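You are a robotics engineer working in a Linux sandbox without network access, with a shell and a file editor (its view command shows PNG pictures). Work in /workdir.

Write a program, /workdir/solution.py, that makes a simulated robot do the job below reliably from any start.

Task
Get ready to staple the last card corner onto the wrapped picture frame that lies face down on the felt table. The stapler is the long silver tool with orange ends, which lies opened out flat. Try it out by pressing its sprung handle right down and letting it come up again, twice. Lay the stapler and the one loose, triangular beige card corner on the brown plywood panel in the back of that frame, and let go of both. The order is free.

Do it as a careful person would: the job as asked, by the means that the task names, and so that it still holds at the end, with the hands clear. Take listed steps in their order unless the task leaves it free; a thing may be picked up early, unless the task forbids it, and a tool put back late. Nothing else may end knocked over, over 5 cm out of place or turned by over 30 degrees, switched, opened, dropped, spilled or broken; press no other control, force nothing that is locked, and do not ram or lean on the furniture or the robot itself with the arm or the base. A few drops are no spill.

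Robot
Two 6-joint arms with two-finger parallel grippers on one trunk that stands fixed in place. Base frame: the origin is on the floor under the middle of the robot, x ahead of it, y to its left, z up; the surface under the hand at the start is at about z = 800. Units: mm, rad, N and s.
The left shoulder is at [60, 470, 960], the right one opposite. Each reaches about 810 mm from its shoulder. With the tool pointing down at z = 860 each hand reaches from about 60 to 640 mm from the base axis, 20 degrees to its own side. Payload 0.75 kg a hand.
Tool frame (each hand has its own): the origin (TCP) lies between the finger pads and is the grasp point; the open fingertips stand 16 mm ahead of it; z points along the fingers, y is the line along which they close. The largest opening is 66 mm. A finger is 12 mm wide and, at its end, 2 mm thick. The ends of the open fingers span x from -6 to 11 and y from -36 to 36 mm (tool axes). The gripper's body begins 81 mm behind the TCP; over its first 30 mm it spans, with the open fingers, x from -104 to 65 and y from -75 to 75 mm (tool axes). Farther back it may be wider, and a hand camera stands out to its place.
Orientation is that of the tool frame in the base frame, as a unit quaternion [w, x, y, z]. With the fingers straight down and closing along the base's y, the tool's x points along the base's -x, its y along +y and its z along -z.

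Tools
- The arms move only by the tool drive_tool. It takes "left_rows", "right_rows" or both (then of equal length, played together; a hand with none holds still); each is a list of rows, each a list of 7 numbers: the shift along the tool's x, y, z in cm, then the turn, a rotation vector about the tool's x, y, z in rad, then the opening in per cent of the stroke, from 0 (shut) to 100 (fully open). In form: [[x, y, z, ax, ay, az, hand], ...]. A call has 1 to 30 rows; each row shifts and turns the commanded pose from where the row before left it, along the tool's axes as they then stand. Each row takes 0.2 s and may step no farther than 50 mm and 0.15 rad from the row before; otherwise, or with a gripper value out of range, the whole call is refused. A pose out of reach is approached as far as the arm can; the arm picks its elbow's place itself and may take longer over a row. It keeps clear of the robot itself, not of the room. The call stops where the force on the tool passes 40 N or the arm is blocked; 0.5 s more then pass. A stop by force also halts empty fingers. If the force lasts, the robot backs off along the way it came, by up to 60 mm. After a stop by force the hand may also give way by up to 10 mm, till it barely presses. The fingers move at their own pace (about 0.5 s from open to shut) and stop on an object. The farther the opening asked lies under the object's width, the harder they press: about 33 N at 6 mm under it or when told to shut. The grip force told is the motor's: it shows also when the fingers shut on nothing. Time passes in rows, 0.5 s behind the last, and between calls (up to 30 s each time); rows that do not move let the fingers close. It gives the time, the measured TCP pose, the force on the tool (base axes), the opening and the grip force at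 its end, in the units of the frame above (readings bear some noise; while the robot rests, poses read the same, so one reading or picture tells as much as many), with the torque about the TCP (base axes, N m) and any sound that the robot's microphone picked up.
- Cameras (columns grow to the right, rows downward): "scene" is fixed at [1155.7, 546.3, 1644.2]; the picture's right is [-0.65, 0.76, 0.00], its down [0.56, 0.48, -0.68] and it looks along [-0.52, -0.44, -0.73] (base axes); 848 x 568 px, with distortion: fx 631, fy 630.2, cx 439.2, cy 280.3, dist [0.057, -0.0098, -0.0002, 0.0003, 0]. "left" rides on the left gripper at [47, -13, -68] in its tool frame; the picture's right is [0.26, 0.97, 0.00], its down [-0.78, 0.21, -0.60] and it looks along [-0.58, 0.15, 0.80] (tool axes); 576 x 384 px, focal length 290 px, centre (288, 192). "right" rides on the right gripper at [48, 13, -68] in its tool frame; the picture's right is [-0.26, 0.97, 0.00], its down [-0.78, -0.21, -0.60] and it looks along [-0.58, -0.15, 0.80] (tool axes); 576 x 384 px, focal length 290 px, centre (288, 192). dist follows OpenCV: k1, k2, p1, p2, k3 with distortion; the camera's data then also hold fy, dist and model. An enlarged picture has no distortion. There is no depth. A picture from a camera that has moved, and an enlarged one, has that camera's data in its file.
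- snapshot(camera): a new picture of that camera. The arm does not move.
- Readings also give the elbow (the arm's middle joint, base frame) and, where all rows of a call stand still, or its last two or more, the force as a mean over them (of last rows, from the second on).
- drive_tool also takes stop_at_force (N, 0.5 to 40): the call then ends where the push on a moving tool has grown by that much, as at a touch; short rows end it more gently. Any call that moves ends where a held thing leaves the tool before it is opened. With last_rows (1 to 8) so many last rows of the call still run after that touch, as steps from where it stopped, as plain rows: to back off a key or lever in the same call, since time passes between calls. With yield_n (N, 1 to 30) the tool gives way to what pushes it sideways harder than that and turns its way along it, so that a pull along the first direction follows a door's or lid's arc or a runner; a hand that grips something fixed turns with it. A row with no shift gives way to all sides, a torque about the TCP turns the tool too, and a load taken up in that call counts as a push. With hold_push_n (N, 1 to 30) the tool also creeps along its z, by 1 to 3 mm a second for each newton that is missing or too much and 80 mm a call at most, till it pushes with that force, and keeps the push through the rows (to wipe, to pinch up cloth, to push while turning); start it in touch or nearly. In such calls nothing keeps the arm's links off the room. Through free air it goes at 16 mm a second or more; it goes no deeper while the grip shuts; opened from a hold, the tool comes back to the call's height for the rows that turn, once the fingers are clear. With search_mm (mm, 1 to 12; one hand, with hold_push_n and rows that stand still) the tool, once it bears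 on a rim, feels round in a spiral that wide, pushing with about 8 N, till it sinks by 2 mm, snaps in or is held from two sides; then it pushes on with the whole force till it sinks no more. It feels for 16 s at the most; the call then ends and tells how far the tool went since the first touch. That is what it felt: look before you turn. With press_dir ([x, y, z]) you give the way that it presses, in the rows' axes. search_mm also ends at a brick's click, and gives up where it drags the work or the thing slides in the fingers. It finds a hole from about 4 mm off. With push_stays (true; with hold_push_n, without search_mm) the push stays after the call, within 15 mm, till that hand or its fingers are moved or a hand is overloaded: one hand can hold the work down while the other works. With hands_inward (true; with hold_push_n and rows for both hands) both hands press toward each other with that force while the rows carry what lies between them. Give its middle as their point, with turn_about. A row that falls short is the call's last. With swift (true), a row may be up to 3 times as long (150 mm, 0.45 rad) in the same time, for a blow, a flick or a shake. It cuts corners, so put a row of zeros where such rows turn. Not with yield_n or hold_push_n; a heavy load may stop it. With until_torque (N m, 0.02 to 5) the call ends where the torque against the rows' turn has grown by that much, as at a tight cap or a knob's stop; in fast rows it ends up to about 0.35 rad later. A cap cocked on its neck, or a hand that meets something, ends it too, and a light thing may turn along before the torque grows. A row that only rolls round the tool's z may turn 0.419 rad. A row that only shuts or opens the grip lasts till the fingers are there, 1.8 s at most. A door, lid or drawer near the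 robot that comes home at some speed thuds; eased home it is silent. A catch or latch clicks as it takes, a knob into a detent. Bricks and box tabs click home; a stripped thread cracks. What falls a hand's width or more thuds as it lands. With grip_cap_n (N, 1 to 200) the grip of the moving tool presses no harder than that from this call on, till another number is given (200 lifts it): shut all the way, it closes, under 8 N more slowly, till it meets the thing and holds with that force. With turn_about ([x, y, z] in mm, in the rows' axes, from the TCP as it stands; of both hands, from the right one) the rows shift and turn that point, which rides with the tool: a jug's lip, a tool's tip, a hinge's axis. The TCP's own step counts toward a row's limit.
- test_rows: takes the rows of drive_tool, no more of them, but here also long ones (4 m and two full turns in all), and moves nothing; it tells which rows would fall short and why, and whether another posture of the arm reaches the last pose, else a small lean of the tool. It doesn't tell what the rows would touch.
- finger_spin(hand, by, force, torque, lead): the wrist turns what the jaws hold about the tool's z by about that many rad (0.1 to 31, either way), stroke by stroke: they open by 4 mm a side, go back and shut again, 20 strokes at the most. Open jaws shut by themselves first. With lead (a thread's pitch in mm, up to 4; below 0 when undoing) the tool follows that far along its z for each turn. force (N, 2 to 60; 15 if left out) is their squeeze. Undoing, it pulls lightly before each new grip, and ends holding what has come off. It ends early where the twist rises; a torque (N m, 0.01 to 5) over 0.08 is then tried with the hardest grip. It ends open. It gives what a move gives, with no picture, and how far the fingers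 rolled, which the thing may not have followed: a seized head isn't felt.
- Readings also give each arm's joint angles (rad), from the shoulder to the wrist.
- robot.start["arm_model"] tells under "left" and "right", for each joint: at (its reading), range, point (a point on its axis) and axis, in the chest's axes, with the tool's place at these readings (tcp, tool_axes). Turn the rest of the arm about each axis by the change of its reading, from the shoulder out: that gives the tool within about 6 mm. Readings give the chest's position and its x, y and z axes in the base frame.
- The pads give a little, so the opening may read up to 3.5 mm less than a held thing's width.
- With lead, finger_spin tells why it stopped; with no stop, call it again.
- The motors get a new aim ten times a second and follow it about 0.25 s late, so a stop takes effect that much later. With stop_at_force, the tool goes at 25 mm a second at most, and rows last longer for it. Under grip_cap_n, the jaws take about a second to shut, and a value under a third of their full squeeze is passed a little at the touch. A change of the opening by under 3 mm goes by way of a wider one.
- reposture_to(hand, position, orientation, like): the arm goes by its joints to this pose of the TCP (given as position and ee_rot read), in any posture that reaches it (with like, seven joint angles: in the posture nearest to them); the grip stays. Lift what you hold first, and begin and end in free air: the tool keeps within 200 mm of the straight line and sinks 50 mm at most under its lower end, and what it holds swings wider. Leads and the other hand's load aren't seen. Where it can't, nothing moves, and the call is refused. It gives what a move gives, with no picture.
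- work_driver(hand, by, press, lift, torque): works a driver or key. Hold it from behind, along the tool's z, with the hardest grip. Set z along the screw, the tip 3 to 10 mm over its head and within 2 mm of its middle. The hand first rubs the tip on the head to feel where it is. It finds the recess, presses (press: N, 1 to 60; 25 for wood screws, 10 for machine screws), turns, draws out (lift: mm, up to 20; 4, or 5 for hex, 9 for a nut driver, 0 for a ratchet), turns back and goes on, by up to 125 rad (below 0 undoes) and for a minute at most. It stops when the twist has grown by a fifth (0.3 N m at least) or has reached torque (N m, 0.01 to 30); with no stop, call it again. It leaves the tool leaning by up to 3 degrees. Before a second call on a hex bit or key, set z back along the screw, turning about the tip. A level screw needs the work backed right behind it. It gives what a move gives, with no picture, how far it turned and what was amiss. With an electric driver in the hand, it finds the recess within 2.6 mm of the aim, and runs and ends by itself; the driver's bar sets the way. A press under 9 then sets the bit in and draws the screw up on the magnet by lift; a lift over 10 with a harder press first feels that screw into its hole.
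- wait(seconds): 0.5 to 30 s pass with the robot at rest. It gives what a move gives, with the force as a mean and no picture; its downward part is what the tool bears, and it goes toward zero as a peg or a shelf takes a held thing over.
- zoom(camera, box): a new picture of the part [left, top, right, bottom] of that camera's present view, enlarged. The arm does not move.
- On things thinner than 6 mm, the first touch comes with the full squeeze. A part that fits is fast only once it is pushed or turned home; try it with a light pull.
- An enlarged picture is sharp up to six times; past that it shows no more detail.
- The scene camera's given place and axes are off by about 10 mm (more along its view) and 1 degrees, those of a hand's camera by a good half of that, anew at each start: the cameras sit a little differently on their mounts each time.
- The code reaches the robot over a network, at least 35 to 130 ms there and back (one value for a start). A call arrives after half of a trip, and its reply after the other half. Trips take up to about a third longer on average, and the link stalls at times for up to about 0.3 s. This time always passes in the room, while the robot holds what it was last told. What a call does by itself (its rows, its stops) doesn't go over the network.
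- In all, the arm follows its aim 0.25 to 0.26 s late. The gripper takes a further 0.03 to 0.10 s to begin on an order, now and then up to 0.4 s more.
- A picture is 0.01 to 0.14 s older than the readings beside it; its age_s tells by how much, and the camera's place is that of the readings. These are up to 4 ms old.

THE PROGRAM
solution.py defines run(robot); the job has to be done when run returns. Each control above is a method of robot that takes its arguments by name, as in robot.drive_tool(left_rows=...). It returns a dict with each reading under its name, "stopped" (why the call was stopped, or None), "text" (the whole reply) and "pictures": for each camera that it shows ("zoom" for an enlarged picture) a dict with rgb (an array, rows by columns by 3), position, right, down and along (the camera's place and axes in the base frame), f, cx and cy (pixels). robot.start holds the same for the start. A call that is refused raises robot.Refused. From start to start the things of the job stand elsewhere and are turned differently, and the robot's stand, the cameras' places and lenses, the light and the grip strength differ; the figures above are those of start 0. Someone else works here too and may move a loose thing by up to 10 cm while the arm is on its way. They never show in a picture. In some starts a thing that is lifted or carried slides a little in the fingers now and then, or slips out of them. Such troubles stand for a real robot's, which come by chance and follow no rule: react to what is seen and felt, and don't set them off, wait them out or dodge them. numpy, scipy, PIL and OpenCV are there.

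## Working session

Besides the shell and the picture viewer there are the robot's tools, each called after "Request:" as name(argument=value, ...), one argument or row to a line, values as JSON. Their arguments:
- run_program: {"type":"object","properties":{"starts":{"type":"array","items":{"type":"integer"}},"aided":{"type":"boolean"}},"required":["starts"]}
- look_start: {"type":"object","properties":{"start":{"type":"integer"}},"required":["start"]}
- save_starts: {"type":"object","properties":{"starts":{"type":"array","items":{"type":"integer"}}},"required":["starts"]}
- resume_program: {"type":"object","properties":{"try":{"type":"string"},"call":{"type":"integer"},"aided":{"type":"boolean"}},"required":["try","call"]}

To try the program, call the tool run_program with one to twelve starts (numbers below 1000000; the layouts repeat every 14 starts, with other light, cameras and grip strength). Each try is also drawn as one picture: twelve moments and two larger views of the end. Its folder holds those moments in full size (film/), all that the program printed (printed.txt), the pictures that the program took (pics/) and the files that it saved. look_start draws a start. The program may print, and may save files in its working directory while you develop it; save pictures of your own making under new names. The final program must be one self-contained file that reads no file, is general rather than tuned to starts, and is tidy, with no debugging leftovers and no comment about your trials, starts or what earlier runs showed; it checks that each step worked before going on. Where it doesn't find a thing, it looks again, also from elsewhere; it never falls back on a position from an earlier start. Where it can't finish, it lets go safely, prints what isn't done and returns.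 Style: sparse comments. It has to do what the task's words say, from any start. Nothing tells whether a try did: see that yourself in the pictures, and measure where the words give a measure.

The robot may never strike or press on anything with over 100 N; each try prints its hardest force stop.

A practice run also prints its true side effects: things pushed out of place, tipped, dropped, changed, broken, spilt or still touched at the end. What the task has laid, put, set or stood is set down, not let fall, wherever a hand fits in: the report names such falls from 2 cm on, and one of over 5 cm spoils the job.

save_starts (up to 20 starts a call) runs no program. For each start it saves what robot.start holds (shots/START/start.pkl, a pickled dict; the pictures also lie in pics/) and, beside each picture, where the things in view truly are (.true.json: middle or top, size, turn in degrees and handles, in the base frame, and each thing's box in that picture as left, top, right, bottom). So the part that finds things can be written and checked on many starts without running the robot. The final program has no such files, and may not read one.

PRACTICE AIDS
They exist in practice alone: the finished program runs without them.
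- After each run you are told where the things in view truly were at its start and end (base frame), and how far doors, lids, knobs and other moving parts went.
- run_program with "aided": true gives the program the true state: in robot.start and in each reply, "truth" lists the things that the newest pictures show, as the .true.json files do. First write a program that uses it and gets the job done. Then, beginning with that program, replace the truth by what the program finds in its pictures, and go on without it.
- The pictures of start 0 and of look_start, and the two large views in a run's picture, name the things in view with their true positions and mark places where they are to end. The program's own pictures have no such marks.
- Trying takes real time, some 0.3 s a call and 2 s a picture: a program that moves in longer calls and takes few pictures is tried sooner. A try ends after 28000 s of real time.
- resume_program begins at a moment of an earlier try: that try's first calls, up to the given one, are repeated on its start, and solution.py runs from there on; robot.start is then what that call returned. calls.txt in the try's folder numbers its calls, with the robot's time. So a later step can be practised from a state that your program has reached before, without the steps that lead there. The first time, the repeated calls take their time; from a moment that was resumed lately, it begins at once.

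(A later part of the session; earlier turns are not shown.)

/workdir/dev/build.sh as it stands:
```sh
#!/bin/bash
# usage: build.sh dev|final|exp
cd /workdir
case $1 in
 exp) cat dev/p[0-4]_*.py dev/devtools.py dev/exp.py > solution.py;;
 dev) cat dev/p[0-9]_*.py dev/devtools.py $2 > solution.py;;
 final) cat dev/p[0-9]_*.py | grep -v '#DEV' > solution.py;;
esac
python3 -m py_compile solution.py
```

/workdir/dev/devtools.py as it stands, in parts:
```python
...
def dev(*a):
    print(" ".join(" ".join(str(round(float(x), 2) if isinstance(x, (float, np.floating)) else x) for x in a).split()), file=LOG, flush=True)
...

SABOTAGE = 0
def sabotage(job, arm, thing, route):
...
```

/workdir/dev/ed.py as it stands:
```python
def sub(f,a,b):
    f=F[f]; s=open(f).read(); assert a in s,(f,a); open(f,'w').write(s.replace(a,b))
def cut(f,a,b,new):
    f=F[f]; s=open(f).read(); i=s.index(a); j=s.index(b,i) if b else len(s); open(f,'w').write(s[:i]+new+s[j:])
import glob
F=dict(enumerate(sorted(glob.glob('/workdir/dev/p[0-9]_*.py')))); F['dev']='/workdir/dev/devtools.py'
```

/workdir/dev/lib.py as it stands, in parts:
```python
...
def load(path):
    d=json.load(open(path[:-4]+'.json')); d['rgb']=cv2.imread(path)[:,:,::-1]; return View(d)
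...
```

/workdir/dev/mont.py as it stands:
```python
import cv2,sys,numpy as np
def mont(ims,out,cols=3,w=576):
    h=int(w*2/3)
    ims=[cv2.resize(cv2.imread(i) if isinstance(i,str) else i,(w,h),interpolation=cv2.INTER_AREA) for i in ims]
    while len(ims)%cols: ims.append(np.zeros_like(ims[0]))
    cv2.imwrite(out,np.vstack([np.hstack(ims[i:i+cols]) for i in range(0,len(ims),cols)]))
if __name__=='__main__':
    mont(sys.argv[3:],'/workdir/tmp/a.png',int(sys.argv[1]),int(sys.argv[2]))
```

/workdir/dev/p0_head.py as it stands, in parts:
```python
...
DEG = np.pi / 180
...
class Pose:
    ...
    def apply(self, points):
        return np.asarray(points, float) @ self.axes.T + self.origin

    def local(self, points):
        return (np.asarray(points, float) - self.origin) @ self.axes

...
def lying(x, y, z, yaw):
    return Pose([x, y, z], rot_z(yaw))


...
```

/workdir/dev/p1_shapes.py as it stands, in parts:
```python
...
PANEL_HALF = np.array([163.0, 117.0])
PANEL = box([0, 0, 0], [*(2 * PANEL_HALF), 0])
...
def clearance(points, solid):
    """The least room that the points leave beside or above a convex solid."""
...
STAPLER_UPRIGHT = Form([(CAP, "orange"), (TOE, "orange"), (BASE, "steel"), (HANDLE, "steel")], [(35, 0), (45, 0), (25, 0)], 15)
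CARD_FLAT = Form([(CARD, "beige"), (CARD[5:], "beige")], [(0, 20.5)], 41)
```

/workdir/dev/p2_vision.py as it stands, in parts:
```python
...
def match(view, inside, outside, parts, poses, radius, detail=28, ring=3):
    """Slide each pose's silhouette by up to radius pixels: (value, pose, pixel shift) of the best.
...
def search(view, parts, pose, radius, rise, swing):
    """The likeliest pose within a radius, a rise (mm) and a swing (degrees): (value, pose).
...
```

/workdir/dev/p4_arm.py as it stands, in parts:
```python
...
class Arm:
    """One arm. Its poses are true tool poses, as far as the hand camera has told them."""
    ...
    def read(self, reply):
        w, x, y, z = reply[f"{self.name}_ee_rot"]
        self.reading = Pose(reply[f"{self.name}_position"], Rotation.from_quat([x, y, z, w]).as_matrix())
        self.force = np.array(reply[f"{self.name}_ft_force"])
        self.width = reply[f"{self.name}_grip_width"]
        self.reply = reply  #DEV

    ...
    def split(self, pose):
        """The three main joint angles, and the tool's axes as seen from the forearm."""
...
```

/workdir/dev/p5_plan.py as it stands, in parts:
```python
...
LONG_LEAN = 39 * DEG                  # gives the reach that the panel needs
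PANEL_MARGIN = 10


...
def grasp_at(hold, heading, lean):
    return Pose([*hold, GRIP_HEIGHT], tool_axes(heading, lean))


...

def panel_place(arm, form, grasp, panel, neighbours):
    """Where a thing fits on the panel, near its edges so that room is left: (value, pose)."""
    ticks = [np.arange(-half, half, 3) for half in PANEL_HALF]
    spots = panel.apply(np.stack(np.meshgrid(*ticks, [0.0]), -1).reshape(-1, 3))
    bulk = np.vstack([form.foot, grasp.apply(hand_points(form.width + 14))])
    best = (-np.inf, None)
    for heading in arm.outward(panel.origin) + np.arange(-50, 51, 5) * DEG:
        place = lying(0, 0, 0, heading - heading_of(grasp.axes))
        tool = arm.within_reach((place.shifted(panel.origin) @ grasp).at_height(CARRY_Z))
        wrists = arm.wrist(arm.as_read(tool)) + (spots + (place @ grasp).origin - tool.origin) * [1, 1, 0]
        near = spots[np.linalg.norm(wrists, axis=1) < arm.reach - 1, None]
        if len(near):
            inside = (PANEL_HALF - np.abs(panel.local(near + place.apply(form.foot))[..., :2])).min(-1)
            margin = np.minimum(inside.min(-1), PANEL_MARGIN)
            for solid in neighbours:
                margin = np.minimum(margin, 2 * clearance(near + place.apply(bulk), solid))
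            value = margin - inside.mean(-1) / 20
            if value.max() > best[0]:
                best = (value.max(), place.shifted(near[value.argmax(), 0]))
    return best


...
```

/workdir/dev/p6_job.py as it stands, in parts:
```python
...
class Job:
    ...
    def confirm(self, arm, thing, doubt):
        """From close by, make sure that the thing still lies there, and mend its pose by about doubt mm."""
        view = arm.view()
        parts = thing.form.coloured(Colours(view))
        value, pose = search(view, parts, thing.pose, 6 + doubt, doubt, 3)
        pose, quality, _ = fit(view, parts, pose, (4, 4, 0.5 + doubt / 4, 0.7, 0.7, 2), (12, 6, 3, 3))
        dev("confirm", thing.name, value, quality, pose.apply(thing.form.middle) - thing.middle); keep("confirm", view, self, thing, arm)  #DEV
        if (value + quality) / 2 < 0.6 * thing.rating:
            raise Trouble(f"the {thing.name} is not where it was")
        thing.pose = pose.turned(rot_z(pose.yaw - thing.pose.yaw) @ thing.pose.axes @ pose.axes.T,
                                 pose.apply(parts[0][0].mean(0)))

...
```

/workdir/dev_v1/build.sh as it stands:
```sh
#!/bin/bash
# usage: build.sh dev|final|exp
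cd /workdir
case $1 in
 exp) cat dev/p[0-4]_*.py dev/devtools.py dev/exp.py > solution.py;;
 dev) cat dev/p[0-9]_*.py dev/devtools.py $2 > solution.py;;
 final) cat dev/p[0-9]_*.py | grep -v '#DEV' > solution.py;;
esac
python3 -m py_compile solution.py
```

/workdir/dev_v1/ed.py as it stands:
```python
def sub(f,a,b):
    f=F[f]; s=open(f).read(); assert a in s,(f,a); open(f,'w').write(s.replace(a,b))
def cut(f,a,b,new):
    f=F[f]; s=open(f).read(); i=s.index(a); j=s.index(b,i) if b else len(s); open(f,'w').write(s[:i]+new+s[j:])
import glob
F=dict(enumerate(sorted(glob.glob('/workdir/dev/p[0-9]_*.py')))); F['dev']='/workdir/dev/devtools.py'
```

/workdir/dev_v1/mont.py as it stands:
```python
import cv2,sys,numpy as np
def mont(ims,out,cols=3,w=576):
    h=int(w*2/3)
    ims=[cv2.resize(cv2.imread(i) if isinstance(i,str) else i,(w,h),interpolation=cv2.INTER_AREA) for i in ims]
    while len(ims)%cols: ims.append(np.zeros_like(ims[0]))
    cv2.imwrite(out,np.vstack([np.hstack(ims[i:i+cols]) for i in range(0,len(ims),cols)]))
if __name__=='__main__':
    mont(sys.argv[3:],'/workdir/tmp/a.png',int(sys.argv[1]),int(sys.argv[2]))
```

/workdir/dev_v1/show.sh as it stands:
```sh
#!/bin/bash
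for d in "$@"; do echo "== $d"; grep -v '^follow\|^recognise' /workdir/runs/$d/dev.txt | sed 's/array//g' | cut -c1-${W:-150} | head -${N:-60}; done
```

```bash
cd /workdir/dev && cat lib.py && cat > t19.py <<'E'
from lib import *
import lib
st=pickle.load(open('/workdir/shots/0/start.pkl','rb'))
class R: start=st
arm=Arm(R,'left')
for px,py in((860,285),(860,335),(864,273)):
  panel=lying(px,py,821,17*DEG)
  for m in (6,10,14,18):
    panel_place.__globals__['PANEL_MARGIN']=m
    g=grasp_at((35,0),np.pi,LONG_LEAN)
    v,p=panel_place(arm,STAPLER_UPRIGHT,g,panel,[])
    out=[]
    panel_place.__globals__['PANEL_MARGIN']=25
    for h in (0,np.pi):
        gc=grasp_at((0,20.5),h,LONG_LEAN)
        v2,p2=panel_place(arm,CARD_FLAT,gc,panel,[p.apply(STAPLER_UPRIGHT.solid)])
        ins=(PANEL_HALF-np.abs(panel.local(p2.apply(CARD_FLAT.foot))[:,:2])).min()
        out.append((round(ins,1),p2.origin[:2].round(),round(p2.yaw/DEG),round(clearance(p2.apply(CARD_FLAT.foot),p.apply(STAPLER_UPRIGHT.solid)),1)))
    print(px,py,m,p.origin[:2].round(),round(p.yaw/DEG),out)
E
python3 t19.py
```

```text
import pickle,json,time,sys,glob
sys.path.insert(0,'/workdir/dev')
from mont import mont
from kin import pose as rpose
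exec(''.join(open(f).read() for f in sorted(glob.glob('/workdir/dev/p[0-9]_*.py'))))
np.set_printoptions(precision=1,suppress=True,linewidth=200)
def draw(v,parts,P,img=None,crop=True,col=(0,255,0)):
    im=(v.rgb[:,:,::-1] if img is None else np.dstack([img*255]*3)).astype(np.uint8).copy()
    u=v.project(P.apply(np.vstack([outline(v,p[0] if isinstance(p,tuple) else p,P,120//len(parts))[0] for p in parts])))
    c=(u.min(0)+u.max(0))/2;h=max(np.ptp(u[:,0])/1.5,np.ptp(u[:,1]))*.65+6
    if not crop: c=v.size/2;h=v.size[1]/2
    k=192/h;M=np.array([[k,0,288-k*c[0]],[0,k,192-k*c[1]]]);im=cv2.warpAffine(im,M,(576,384))
    for p in u@M[:,:2].T+M[:,2]: cv2.circle(im,tuple(np.clip(p,-999,9999).round().astype(int).tolist()),2,col,-1)
    return im
def dev(*a): print(*a)
def load(path):
    d=json.load(open(path[:-4]+'.json')); d['rgb']=cv2.imread(path)[:,:,::-1]; return View(d)
class Rb:
    def __init__(s,k): s.start=pickle.load(open(f'/workdir/shots/{k}/start.pkl','rb'))
def hand(L,path,width=66):
    v=load(path); nominal=getattr(L,'nominal',None) or L.mount; L.nominal=nominal
    L.reading=v.pose@nominal.inverse(); L.width=width
    v.pose=L.pose@L.mount
    if L.calibrated: v.hidden=finger_mask(v,L.pose,width)
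    L.view=lambda: v
    return v
def kept(path):
    d=pickle.load(open(path,'rb')); o,a=d['cam']
    v=View(dict(rgb=d['rgb'],position=o,right=a[:,0],down=a[:,1],along=a[:,2],f=d['focal'][0],fy=d['focal'][1],cx=d['centre'][0]+.5,cy=d['centre'][1]+.5,dist=d['k']))
    v.hidden=d['hidden']
    for k,x in list(d.items()):
        if isinstance(x,tuple) and len(x)==2 and np.shape(x[1])==(3,3): d[k]=Pose(*x)
    return v,d
860 285 6 [764. 359.] -163 [(np.float64(9.6), array([737., 263.]), -18, np.float64(39.7)), (np.float64(22.0), array([744., 281.]), 152, np.float64(33.5))]
860 285 10 [768. 357.] -163 [(np.float64(8.8), array([734., 262.]), -23, np.float64(38.9)), (np.float64(22.0), array([744., 281.]), 152, np.float64(30.5))]
860 285 14 [772. 352.] -163 [(np.float64(5.3), array([729., 258.]), -28, np.float64(38.3)), (np.float64(19.0), array([743., 274.]), 152, np.float64(30.5))]
860 285 18 [785. 331.] -178 [(np.float64(0.6), array([733., 246.]), -18, np.float64(33.9)), (np.float64(14.0), array([741., 271.]), 157, np.float64(33.5))]
860 335 6 [765. 406.] -165 [(np.float64(15.4), array([750., 301.]), -10, np.float64(49.3)), (np.float64(26.6), array([754., 318.]), 155, np.float64(48.7))]
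860 335 10 [769. 404.] -165 [(np.float64(13.3), array([744., 300.]), -20, np.float64(50.1)), (np.float64(26.6), array([754., 318.]), 155, np.float64(45.8))]
860 335 14 [775. 403.] -165 [(np.float64(11.2), array([746., 294.]), -15, np.float64(51.4)), (np.float64(27.2), array([753., 321.]), 150, np.float64(37.7))]
860 335 18 [780. 398.] -165 [(np.float64(12.6), array([741., 302.]), -25, np.float64(40.6)), (np.float64(26.6), array([754., 318.]), 155, np.float64(37.0))]
864 273 6 [768. 347.] -164 [(np.float64(3.9), array([734., 252.]), -19, np.float64(37.5)), (np.float64(17.3), array([743., 274.]), 156, np.float64(30.3))]
864 273 10 [774. 337.] -169 [(np.float64(0.2), array([730., 248.]), -24, np.float64(34.2)), (np.float64(12.6), array([740., 263.]), 151, np.float64(31.9))]
864 273 14 [781. 326.] -174 [(np.float64(-2.8), array([728., 241.]), -24, np.float64(32.6)), (np.float64(12.6), array([740., 263.]), 151, np.float64(27.0))]
864 273 18 [785. 312.] 176 [(np.float64(-3.4), array([725., 243.]), -29, np.float64(24.6)), (np.float64(12.6), array([740., 263.]), 151, np.float64(25.5))]
```

```bash
cd /workdir && python3 - <<'E'
exec(open('/workdir/dev/ed.py').read())
sub(5,'''def panel_place(arm, form, grasp, panel, neighbours):
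    """Where a thing fits on the panel, near its edges so that room is left: (value, pose)."""''',
'''def panel_place(arm, form, grasp, panel, neighbours):
    """Where a thing fits on the panel, the first one near its edges so that room is left: (value, pose)."""
    is_first = all(clearance(solid, panel.apply(PANEL)) > 20 for solid in neighbours)''')
sub(5,'np.minimum(inside.min(-1), PANEL_MARGIN)','np.minimum(inside.min(-1), 10 if is_first else 22)')
sub(5,'PANEL_MARGIN = 10\n','')
sub(6,'if (value + quality) / 2 < 0.6 * thing.rating:','if (value + quality) / 2 < thing.rating - 0.15:')
sub('dev','SABOTAGE = 0','SABOTAGE = 1')
E
dev/build.sh dev; grep -h '^confirm' runs/01[23]*/dev.txt | awk '{ if ($2=="card") print "card", ($4+$5)/2; else print "stapler", ($3+$4)/2}' | sort -k1,1 -k2,2n | tr '\n' ' ' | sed 's/stapler//g;s/card//g'
```

```text
 0.545  0.78  0.78  0.885  0.9  0.91  0.92  0.925  0.99  0.04  0.085  0.18  0.185  0.27  0.29  0.315  0.315  0.32  0.325  0.325  0.33  0.355  0.355  0.365  0.395  0.405  0.435  0.44  0.44  0.45  0.455  0.455  0.46  0.46  0.46  0.465  0.465  0.47  0.485  0.485  0.485  0.485  0.485  0.49  0.5  0.505  0.505  0.505  0.51  0.51  0.525  0.525  0.53  0.53  0.54  0.545  0.545  0.55  0.565  0.565  0.57  0.57  0.57  0.57  0.57  0.57  0.575  0.575  0.59  0.595  0.595  0.605  0.61  0.61 
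```

Request:
run_program(
  starts=[1,3,7,9],
  aided=true,
)

```text
start 1: the program ran to its end; ended at 599 s after 483 calls; force stops 0; side effects: none; picture: runs/014_start1/film.png
truly, at the start (base frame, mm): stapler handle middle [374.0, 139.0, 822.0], turned to -0.0 degrees (shut 0.0, open 8.0); stapler middle [391.0, 148.0, 805.0], turned -154.0 degrees; frame back top [860.0, 285.0, 821.0], turned -73.0 degrees; card corner middle [327.0, -37.0, 813.0], turned 121.0 degrees; stapler base middle [477.0, 190.0, 802.0], turned to 0.0 degrees (shut 170.0, open 0.0); cardboard strip middle [549.0, -165.0, 801.0], turned -90.0 degrees; screwdriver middle [579.0, 136.0, 812.0], turned 3.0 degrees; screwdriver shaft middle [578.0, 190.0, 811.0], turned 3.0 degrees; picture hanger middle [580.0, -299.0, 807.0], turned 30.0 degrees; cardboard strip middle [720.0, -93.0, 801.0], turned -90.0 degrees; hanging cord middle [522.0, -367.0, 802.0]
truly, at the end (base frame, mm): stapler handle middle [554.0, 327.0, 832.0], turned to -0.0 degrees (shut 0.0, open 8.0); stapler middle [579.0, 321.0, 832.0], turned -152.0 degrees; frame back top [860.0, 285.0, 821.0], turned -73.0 degrees; card corner middle [585.0, 229.0, 830.0], turned -177.0 degrees; hanging cord middle [522.0, -367.0, 802.0]; wood screw middle [596.0, -448.0, 806.0], turned 25.0 degrees; wood screw middle [602.0, -427.0, 806.0], turned -50.0 degrees; screw tin middle [608.0, -442.0, 807.0], turned -90.0 degrees; picture hanger middle [591.0, -357.0, 807.0], turned -15.0 degrees; wood screw middle [613.0, -430.0, 806.0], turned 102.0 degrees; picture hanger middle [580.0, -299.0, 807.0], turned 30.0 degrees; stapler base middle [665.0, 362.0, 834.0], turned to 1.4 degrees (shut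 170.0, open 0.0); screwdriver shaft middle [578.0, 190.0, 811.0], turned 3.0 degrees; cardboard strip middle [549.0, -165.0, 801.0], turned -90.0 degrees
truly, parts that move: stapler handle turns from 0 (shut) to 8 (open) degrees: -0 at the start, -0 to 8 on the way, -0 at the end; stapler base turns from 170 (shut) to 0 (open) degrees: 0 at the start, 0 to 1.4 on the way, 1.4 at the end
Looking again, since SABOTAGE.
Looking again, since the stapler is nowhere to be seen.
Looking again, since SABOTAGE.
Looking again, since the card corner is nowhere to be seen.
Looking again, since the stapler is nowhere to be seen.
Looking again, since the stapler is nowhere to be seen.
Looking again, since the card corner is nowhere to be seen.
Looking again, since the card corner is nowhere to be seen.
Looking again, since the stapler is nowhere to be seen.
Looking again, since the stapler is nowhere to be seen.
Looking again, since the card corner is nowhere to be seen.
Looking again, since the card corner is nowhere to be seen.
Looking again, since the stapler is nowhere to be seen.
Not done: the stapler was not seen lying on the panel.
Not done: the card corner was not seen lying on the panel.

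start 3: the program ran to its end; ended at 523 s after 379 calls; force stops 0; side effects: none; picture: runs/014_start3/film.png
truly, at the start (base frame, mm): stapler handle middle [408.0, 92.0, 822.0], turned to -0.0 degrees (shut 0.0, open 8.0); stapler middle [422.0, 80.0, 805.0], turned 137.0 degrees; frame back top [860.0, 285.0, 821.0], turned -73.0 degrees; card corner middle [312.0, 29.0, 813.0], turned 170.0 degrees; stapler base middle [491.0, 14.0, 802.0], turned to 0.0 degrees (shut 170.0, open 0.0); cardboard strip middle [549.0, -165.0, 801.0], turned -90.0 degrees; screwdriver middle [579.0, 136.0, 812.0], turned 3.0 degrees; screwdriver shaft middle [578.0, 190.0, 811.0], turned 3.0 degrees; picture hanger middle [580.0, -299.0, 807.0], turned 30.0 degrees; hanging cord middle [522.0, -367.0, 802.0]; cardboard strip middle [720.0, -93.0, 801.0], turned -90.0 degrees; picture hanger middle [591.0, -357.0, 807.0], turned -15.0 degrees
truly, at the end (base frame, mm): stapler handle middle [543.0, 235.0, 816.0], turned to -0.0 degrees (shut 0.0, open 8.0); stapler middle [557.0, 214.0, 817.0], turned 165.0 degrees; frame back top [860.0, 285.0, 821.0], turned -73.0 degrees; card corner middle [743.0, 270.0, 835.0], turned 17.0 degrees; hanging cord middle [522.0, -367.0, 802.0]; wood screw middle [596.0, -448.0, 806.0], turned 25.0 degrees; wood screw middle [602.0, -427.0, 806.0], turned -50.0 degrees; screw tin middle [608.0, -442.0, 807.0], turned -90.0 degrees; picture hanger middle [591.0, -357.0, 807.0], turned -15.0 degrees; wood screw middle [613.0, -430.0, 806.0], turned 102.0 degrees; wood screw middle [620.0, -460.0, 806.0], turned -179.0 degrees; picture hanger middle [580.0, -299.0, 807.0], turned 30.0 degrees; screwdriver shaft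 middle [578.0, 190.0, 811.0], turned 3.0 degrees; cardboard strip middle [549.0, -165.0, 801.0], turned -90.0 degrees
truly, parts that move: stapler handle turns from 0 (shut) to 8 (open) degrees: -0 at the start, -0 to 8 on the way, -0 at the end; stapler base turns from 170 (shut) to 0 (open) degrees: 0 at the start, 0 to 2 on the way, 2 at the end
Looking again, since SABOTAGE.
Looking again, since the stapler is nowhere to be seen.
Looking again, since SABOTAGE.
Looking again, since the stapler is nowhere to be seen.
Looking again, since the stapler is nowhere to be seen.
Looking again, since the stapler is nowhere to be seen.
Looking again, since the stapler is nowhere to be seen.
Looking again, since the stapler is nowhere to be seen.
Looking again, since the stapler is nowhere to be seen.
Looking again, since the stapler is nowhere to be seen.
Not done: the stapler was not seen lying on the panel.

start 7: the program ran to its end; ended at 668 s after 494 calls; force stops 0; side effects: none; picture: runs/014_start7/film.png
truly, at the start (base frame, mm): stapler handle middle [481.0, -29.0, 822.0], turned to -0.0 degrees (shut 0.0, open 8.0); stapler middle [465.0, -19.0, 805.0], turned -32.0 degrees; frame back top [860.0, 285.0, 821.0], turned -73.0 degrees; card corner middle [339.0, -34.0, 813.0], turned -44.0 degrees; stapler base middle [384.0, 32.0, 802.0], turned to 0.0 degrees (shut 170.0, open 0.0); cardboard strip middle [549.0, -165.0, 801.0], turned -90.0 degrees; screwdriver middle [579.0, 136.0, 812.0], turned 3.0 degrees; screwdriver shaft middle [578.0, 191.0, 811.0], turned 3.0 degrees; picture hanger middle [580.0, -299.0, 807.0], turned 30.0 degrees; hanging cord middle [522.0, -367.0, 802.0]; cardboard strip middle [720.0, -93.0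, 801.0], turned -90.0 degrees
truly, at the end (base frame, mm): stapler handle middle [715.0, 337.0, 843.0], turned to -0.0 degrees (shut 0.0, open 8.0); stapler middle [733.0, 342.0, 826.0], turned -164.0 degrees; frame back top [860.0, 285.0, 821.0], turned -73.0 degrees; card corner middle [551.0, 259.0, 827.0], turned 127.0 degrees; hanging cord middle [522.0, -367.0, 802.0]; wood screw middle [596.0, -448.0, 806.0], turned 25.0 degrees; wood screw middle [602.0, -427.0, 806.0], turned -50.0 degrees; screw tin middle [608.0, -442.0, 807.0], turned -90.0 degrees; picture hanger middle [591.0, -357.0, 807.0], turned -15.0 degrees; wood screw middle [613.0, -430.0, 806.0], turned 102.0 degrees; screwdriver shaft middle [578.0, 191.0, 811.0], turned 3.0 degrees; cardboard strip middle [549.0, -165.0, 801.0], turned -90.0 degrees
truly, parts that move: stapler handle turns from 0 (shut) to 8 (open) degrees: -0 at the start, -0 to 8 on the way, -0 at the end; stapler base turns from 170 (shut) to 0 (open) degrees: 0 at the start, 0 to 0.6 on the way, -0 at the end
Looking again, since the left arm was stopped: stopped in row 12 (left hand): the held thing left the tool; the commanded pose is now the measured one.
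Looking again, since the fingers did not get down beside the stapler.
Looking again, since SABOTAGE.
Looking again, since the card corner is nowhere to be seen.
Looking again, since the card corner is nowhere to be seen.
Looking again, since the card corner is nowhere to be seen.
Looking again, since the card corner is nowhere to be seen.
Looking again, since the card corner is nowhere to be seen.
Looking again, since the card corner is nowhere to be seen.
Looking again, since the card corner is nowhere to be seen.
Not done: the card corner was not seen lying on the panel.

start 9: the program ran to its end; ended at 213 s after 165 calls; force stops 0; side effects: none; picture: runs/014_start9/film.png
truly, at the start (base frame, mm): stapler handle middle [454.0, 118.0, 822.0], turned to -0.0 degrees (shut 0.0, open 8.0); stapler middle [445.0, 102.0, 805.0], turned 61.0 degrees; frame back top [860.0, 285.0, 821.0], turned -73.0 degrees; card corner middle [320.0, 47.0, 813.0], turned 45.0 degrees; stapler base middle [398.0, 19.0, 802.0], turned to 0.0 degrees (shut 170.0, open 0.0); cardboard strip middle [549.0, -165.0, 801.0], turned -90.0 degrees; screwdriver shaft middle [578.0, 190.0, 811.0], turned 3.0 degrees; screwdriver middle [579.0, 136.0, 812.0], turned 3.0 degrees; picture hanger middle [580.0, -299.0, 807.0], turned 30.0 degrees; hanging cord middle [522.0, -367.0, 802.0]; picture hanger middle [591.0, -357.0, 807.0], turned -15.0 degrees; cardboard strip middle [720.0, -93.0, 801.0], turned -90.0 degrees
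truly, at the end (base frame, mm): stapler handle middle [714.0, 340.0, 844.0], turned to -0.0 degrees (shut 0.0, open 8.0); stapler middle [732.0, 345.0, 827.0], turned -163.0 degrees; frame back top [860.0, 285.0, 821.0], turned -73.0 degrees; card corner middle [747.0, 278.0, 835.0], turned 17.0 degrees; hanging cord middle [522.0, -367.0, 802.0]; wood screw middle [596.0, -448.0, 806.0], turned 25.0 degrees; wood screw middle [602.0, -427.0, 806.0], turned -50.0 degrees; screw tin middle [608.0, -442.0, 807.0], turned -90.0 degrees; picture hanger middle [591.0, -357.0, 807.0], turned -15.0 degrees; wood screw middle [613.0, -430.0, 806.0], turned 102.0 degrees; picture hanger middle [580.0, -299.0, 807.0], turned 30.0 degrees; screwdriver shaft middle [578.0, 190.0, 811.0], turned 3.0 degrees; cardboard strip middle [549.0, -165.0, 801.0], turned -90.0 degrees
truly, parts that move: stapler handle turns from 0 (shut) to 8 (open) degrees: -0 at the start, -0 to 8 on the way, -0 at the end; stapler base turns from 170 (shut) to 0 (open) degrees: 0 at the start, 0 to 5 on the way, 1.8 at the end
Looking again, since SABOTAGE.
Looking again, since SABOTAGE.
```

```bash
cd /workdir && for s in 1 3 7 9; do echo == $s; grep -A2 -E 'TROUBLE (SAB|the left|the fing)' runs/014_start$s/dev.txt | sed 's/array//g' | cut -c1-110; ls runs/014_start$s | grep pkl | tr '\n' ' ' | sed 's/.pkl//g' | cut -c1-420; echo; done; cat dev/v.py
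```

```text
== 1
TROUBLE SABOTAGE
TRUE stapler [612. 342. 825.] -152.0 tilt 90 base 1.4
TRUE card corner [324.1 -36.3 800. ] -104.0 tilt 0
--
TROUBLE SABOTAGE
TRUE stapler [612. 342. 825.] -152.0 tilt 90 base 1.4
TRUE card corner [583. 226.8 817. ] -42.0 tilt 52
v001_look v002_look v003_look v004_confirm v005_confirm v006_confirm v007_confirm v008_look v009_look v010_confirm v011_held v012_look v013_look v014_look v015_look v016_look v017_look v018_look v019_look v020_look v021_look v022_look v023_look v024_look v025_look v026_confirm v027_held v028_look v029_look v030_look v031_look v032_look v033_look v034_look v035_look v036_look v037_look v038_look v039_look v040_look v0

== 3
TROUBLE SABOTAGE
TRUE stapler [595. 207. 818.] 165.0 tilt 78 base 2.0
TRUE card corner [309.5 27.3 800. ] -55.0 tilt 0
--
TROUBLE SABOTAGE
TRUE stapler [595. 207. 818.] 165.0 tilt 78 base 2.0
TRUE card corner [642.2 261. 825. ] 132.0 tilt 0
v001_look v002_look v003_look v004_confirm v005_confirm v006_confirm v007_confirm v008_look v009_confirm v010_held v011_look v012_look v013_look v014_look v015_look v016_look v017_look v018_look v019_look v020_look v021_look v022_confirm v023_held v024_look v025_look v026_confirm v027_held v028_look v029_look v030_confirm v031_held v032_held v033_look v034_look v035_look v036_look v037_look v038_look v039_look v040_l

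== 7
TROUBLE the left arm was stopped: stopped in row 12 (left hand): the held thing left the tool; the commanded p
TRUE stapler [435. 1. 800.] 88.0 tilt 0 base 0.0
TRUE card corner [342. -33.9 800. ] 91.0 tilt 0
--
TROUBLE the fingers did not get down beside the stapler
TRUE stapler [457. 45. 800.] 79.0 tilt 0 base -0.0
TRUE card corner [342. -33.9 800. ] 91.0 tilt 0
--
TROUBLE SABOTAGE
TRUE stapler [456. 45. 800.] 79.0 tilt 0 base -0.0
TRUE card corner [547.5 243. 814. ] -10.0 tilt 90
v001_look v002_look v003_look v004_confirm v005_confirm v006_confirm v007_confirm v008_look v009_confirm v010_held v011_look v012_look v013_confirm v014_held v015_look v016_look v017_confirm v018_look v019_look v020_confirm v021_held v022_look v023_look v024_look v025_look v026_look v027_look v028_look v029_look v030_look v031_look v032_look v033_look v034_look v035_look v036_look v037_look v038_confirm v039_held v04

== 9
TROUBLE SABOTAGE
TRUE stapler [672. 233. 826.] 162.0 tilt 2 base 5.0
TRUE card corner [320. 50. 800.] -180.0 tilt 0
--
TROUBLE SABOTAGE
TRUE stapler [769. 357. 823.] -163.0 tilt 1 base 2.0
TRUE card corner [627.1 274.8 825. ] 158.0 tilt 0
v001_look v002_look v003_look v004_confirm v005_confirm v006_confirm v007_confirm v008_look v009_look v010_confirm v011_held v012_look v013_confirm v014_held v015_held v016_look v017_look v018_look v019_confirm v020_held v021_look v022_confirm v023_held v024_held v025_look v026_look v027_look 

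from lib import *
ims=[]
for f in sys.argv[2:]:
    if f.endswith('png'): ims.append(f); continue
    v,d=kept(f); form=STAPLER_UPRIGHT if d['thing']=='stapler' else CARD_FLAT
    ims.append(draw(v,form.parts,d['pose'],crop=False) if d['pose'] else d['rgb'][:,:,::-1])
mont(ims,'/workdir/tmp/a.png',min(3,len(ims)),int(sys.argv[1]))
```

```bash
cd /workdir/dev && R=../runs; python3 v.py 520 $R/014_start1/v012_look.pkl $R/014_start1/v013_look.pkl $R/014_start1/v028_look.pkl $R/014_start3/v011_look.pkl $R/014_start3/v012_look.pkl $R/014_start1/v029_look.pkl $R/014_start7/v022_look.pkl $R/014_start7/v023_look.pkl $R/014_start7/v017_confirm.pkl; grep -v '^follow' ../runs/014_start7/dev.txt | sed 's/array//g' | cut -c1-150 | sed -n '/TROUBLE the left/,/TROUBLE the fingers/p' | tail -16
```

```text
TROUBLE the left arm was stopped: stopped in row 12 (left hand): the held thing left the tool; the commanded pose is now the measured one
TRUE stapler [435. 1. 800.] 88.0 tilt 0 base 0.0
TRUE card corner [342. -33.9 800. ] 91.0 tilt 0
recognise stapler [(0.69, 0, ([435., 2., 800.]), 88), (0.66, 0, ([435., 1., 800.]), 88), (0.65, 0, ([435., 2., 802.]), 88)]
inspect left stapler [435.3 1.5 800.4] 87.74 0.0
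TRUE stapler [435. 1. 800.] 88.0 tilt 0 base 0.0
over edge 363.06
recognise stapler [(0.66, 0, ([435., 2., 802.]), 88)]
inspect left stapler [435.2 1.6 802.2] 87.98 0.0
transfer left stapler [35. 0. 21.5] 39.0 to [765.4 355.4 821.2] -163.2 29
confirm stapler 0.08 0.42 [ 12.6 17.5 -10.7]
down [ 2.1 -7.9 18.8] [ 0.3 -0.5 6.3]
TROUBLE the fingers did not get down beside the stapler
```

View /workdir/tmp/a.png

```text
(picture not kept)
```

```bash
cd /workdir && for d in runs/0{08,09,10,11,12,13,14}_*; do grep -h -B4 -A2 'left the tool' $d/dev.txt 2>/dev/null | grep -E 'TRUE|left the tool' | sed 's/array//g;s/TROUBLE the left arm was stopped: stopped//;s/; the comm.*//' | cut -c1-90 | sed "s|^|${d#runs/} |"; done | head -50; grep -h '^confirm stapler' runs/01[234]*/dev.txt | awk '{print $3, $4}' | sort -n | head -24 | tr '\n' ';'
```

```text
011_start15 TRUE lifted [392. 160.2 861.1] 15.6 stapler [426. 166. 843.] -153.0 tilt 0 base 0.1
011_start15 text ['stopped in row 10 (left hand): the held thing left the tool
011_start15  in row 10 (left hand): the held thing left the tool
011_start15 TRUE stapler [477. 191. 800.] -156.0 tilt 0 base 0.0
011_start15 TRUE card corner [324.1 -36.3 800. ] -104.0 tilt 0
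011_start24 TRUE lifted [489.7 9.2 859.7] 15.2 stapler [469. 43. 837.] -63.0 tilt 1 base 0.2
011_start24 text ['stopped in row 25 (left hand): the held thing left the tool
011_start24  in row 25 (left hand): the held thing left the tool
011_start24 TRUE stapler [434. 66. 815.] 18.0 tilt 10 base 0.0
011_start24 TRUE card corner [334.2 64. 800. ] -109.0 tilt 0
012_start24 text ['stopped in row 9 (left hand): the held thing left the tool
012_start24  in row 9 (left hand): the held thing left the tool
012_start24 TRUE stapler [442. 52. 800.] -167.0 tilt 0 base -0.0
012_start24 TRUE card corner [737.5 248. 822. ] -9.0 tilt 0
013_start15 text ['stopped in row 9 (left hand): the held thing left the tool
013_start15  in row 9 (left hand): the held thing left the tool
013_start15 TRUE stapler [378. 198. 800.] -173.0 tilt 0 base 0.0
013_start15 TRUE card corner [324.1 -36.3 800. ] -104.0 tilt 0
014_start7 TRUE lifted 15.6 stapler [436. 54. 835.] 72.0 tilt 0 base 0.0
014_start7 text ['stopped in row 12 (left hand): the held thing left the tool
014_start7  in row 12 (left hand): the held thing left the tool
014_start7 TRUE stapler [435. 1. 800.] 88.0 tilt 0 base 0.0
014_start7 TRUE card corner [342. -33.9 800. ] 91.0 tilt 0
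0.05 0.03;0.08 0.09;0.08 0.42;0.18 0.18;0.18 0.19;0.26 0.28;0.26 0.76;0.27 0.39;0.27 0.51;0.27 0.67;0.27 0.7;0.27 0.79;0.28 0.3;0.28 0.31;0.28 0.45;0.28 0.6;0.29 0.34;0.29 0.58;0.29 0.63;0.29 0.64;0.29 0.67;0.29 0.71;0.29 0.73;0.3 0.33;
```

```bash
cd /workdir && python3 - <<'E'
exec(open('/workdir/dev/ed.py').read())
sub(6,'if (value + quality) / 2 < thing.rating - 0.15:','if (2 * value + quality) / 3 < thing.rating - 0.15:')
sub('dev','SABOTAGE = 1','SABOTAGE = 0')
E
dev/build.sh dev
cat > dev/sum.py <<'E'
import sys,glob,re,numpy as np
for d in sorted(glob.glob(f'/workdir/runs/{sys.argv[1]}*')):
    L=open(d+'/dev.txt').read().split('\n')
    st=[re.search(r'\[(.*?)\]',l).group(1).split()[-1] for l in L if l.startswith('stroke')]
    oe=[l.split()[-1] for l in L if l.startswith('over edge')][-2:]
    z=[float(re.search(r'\[(.*?)\]',l).group(1).split()[-1]) for l in L if re.match('TRUE (lifted|crossing|carried).*\[',l)]
    tr=[l.split()[1][0]+l.split()[2][0] for l in L if l.startswith('transfer')]
    print(d[14:],'press',*st,'edge',*oe,'z',z and (min(z),max(z)),*tr)
    for i,l in enumerate(L):
        if l.startswith('TROUBLE') and 'not where' not in l and 'cannot be taken' not in l:
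            print('    ',re.sub('the left arm was stopped: stopped|; the comm.*','',l)[8:100],'|',L[i+1][5:60],'|',L[i+2][5:60])
E
```

```text
(no output)
```

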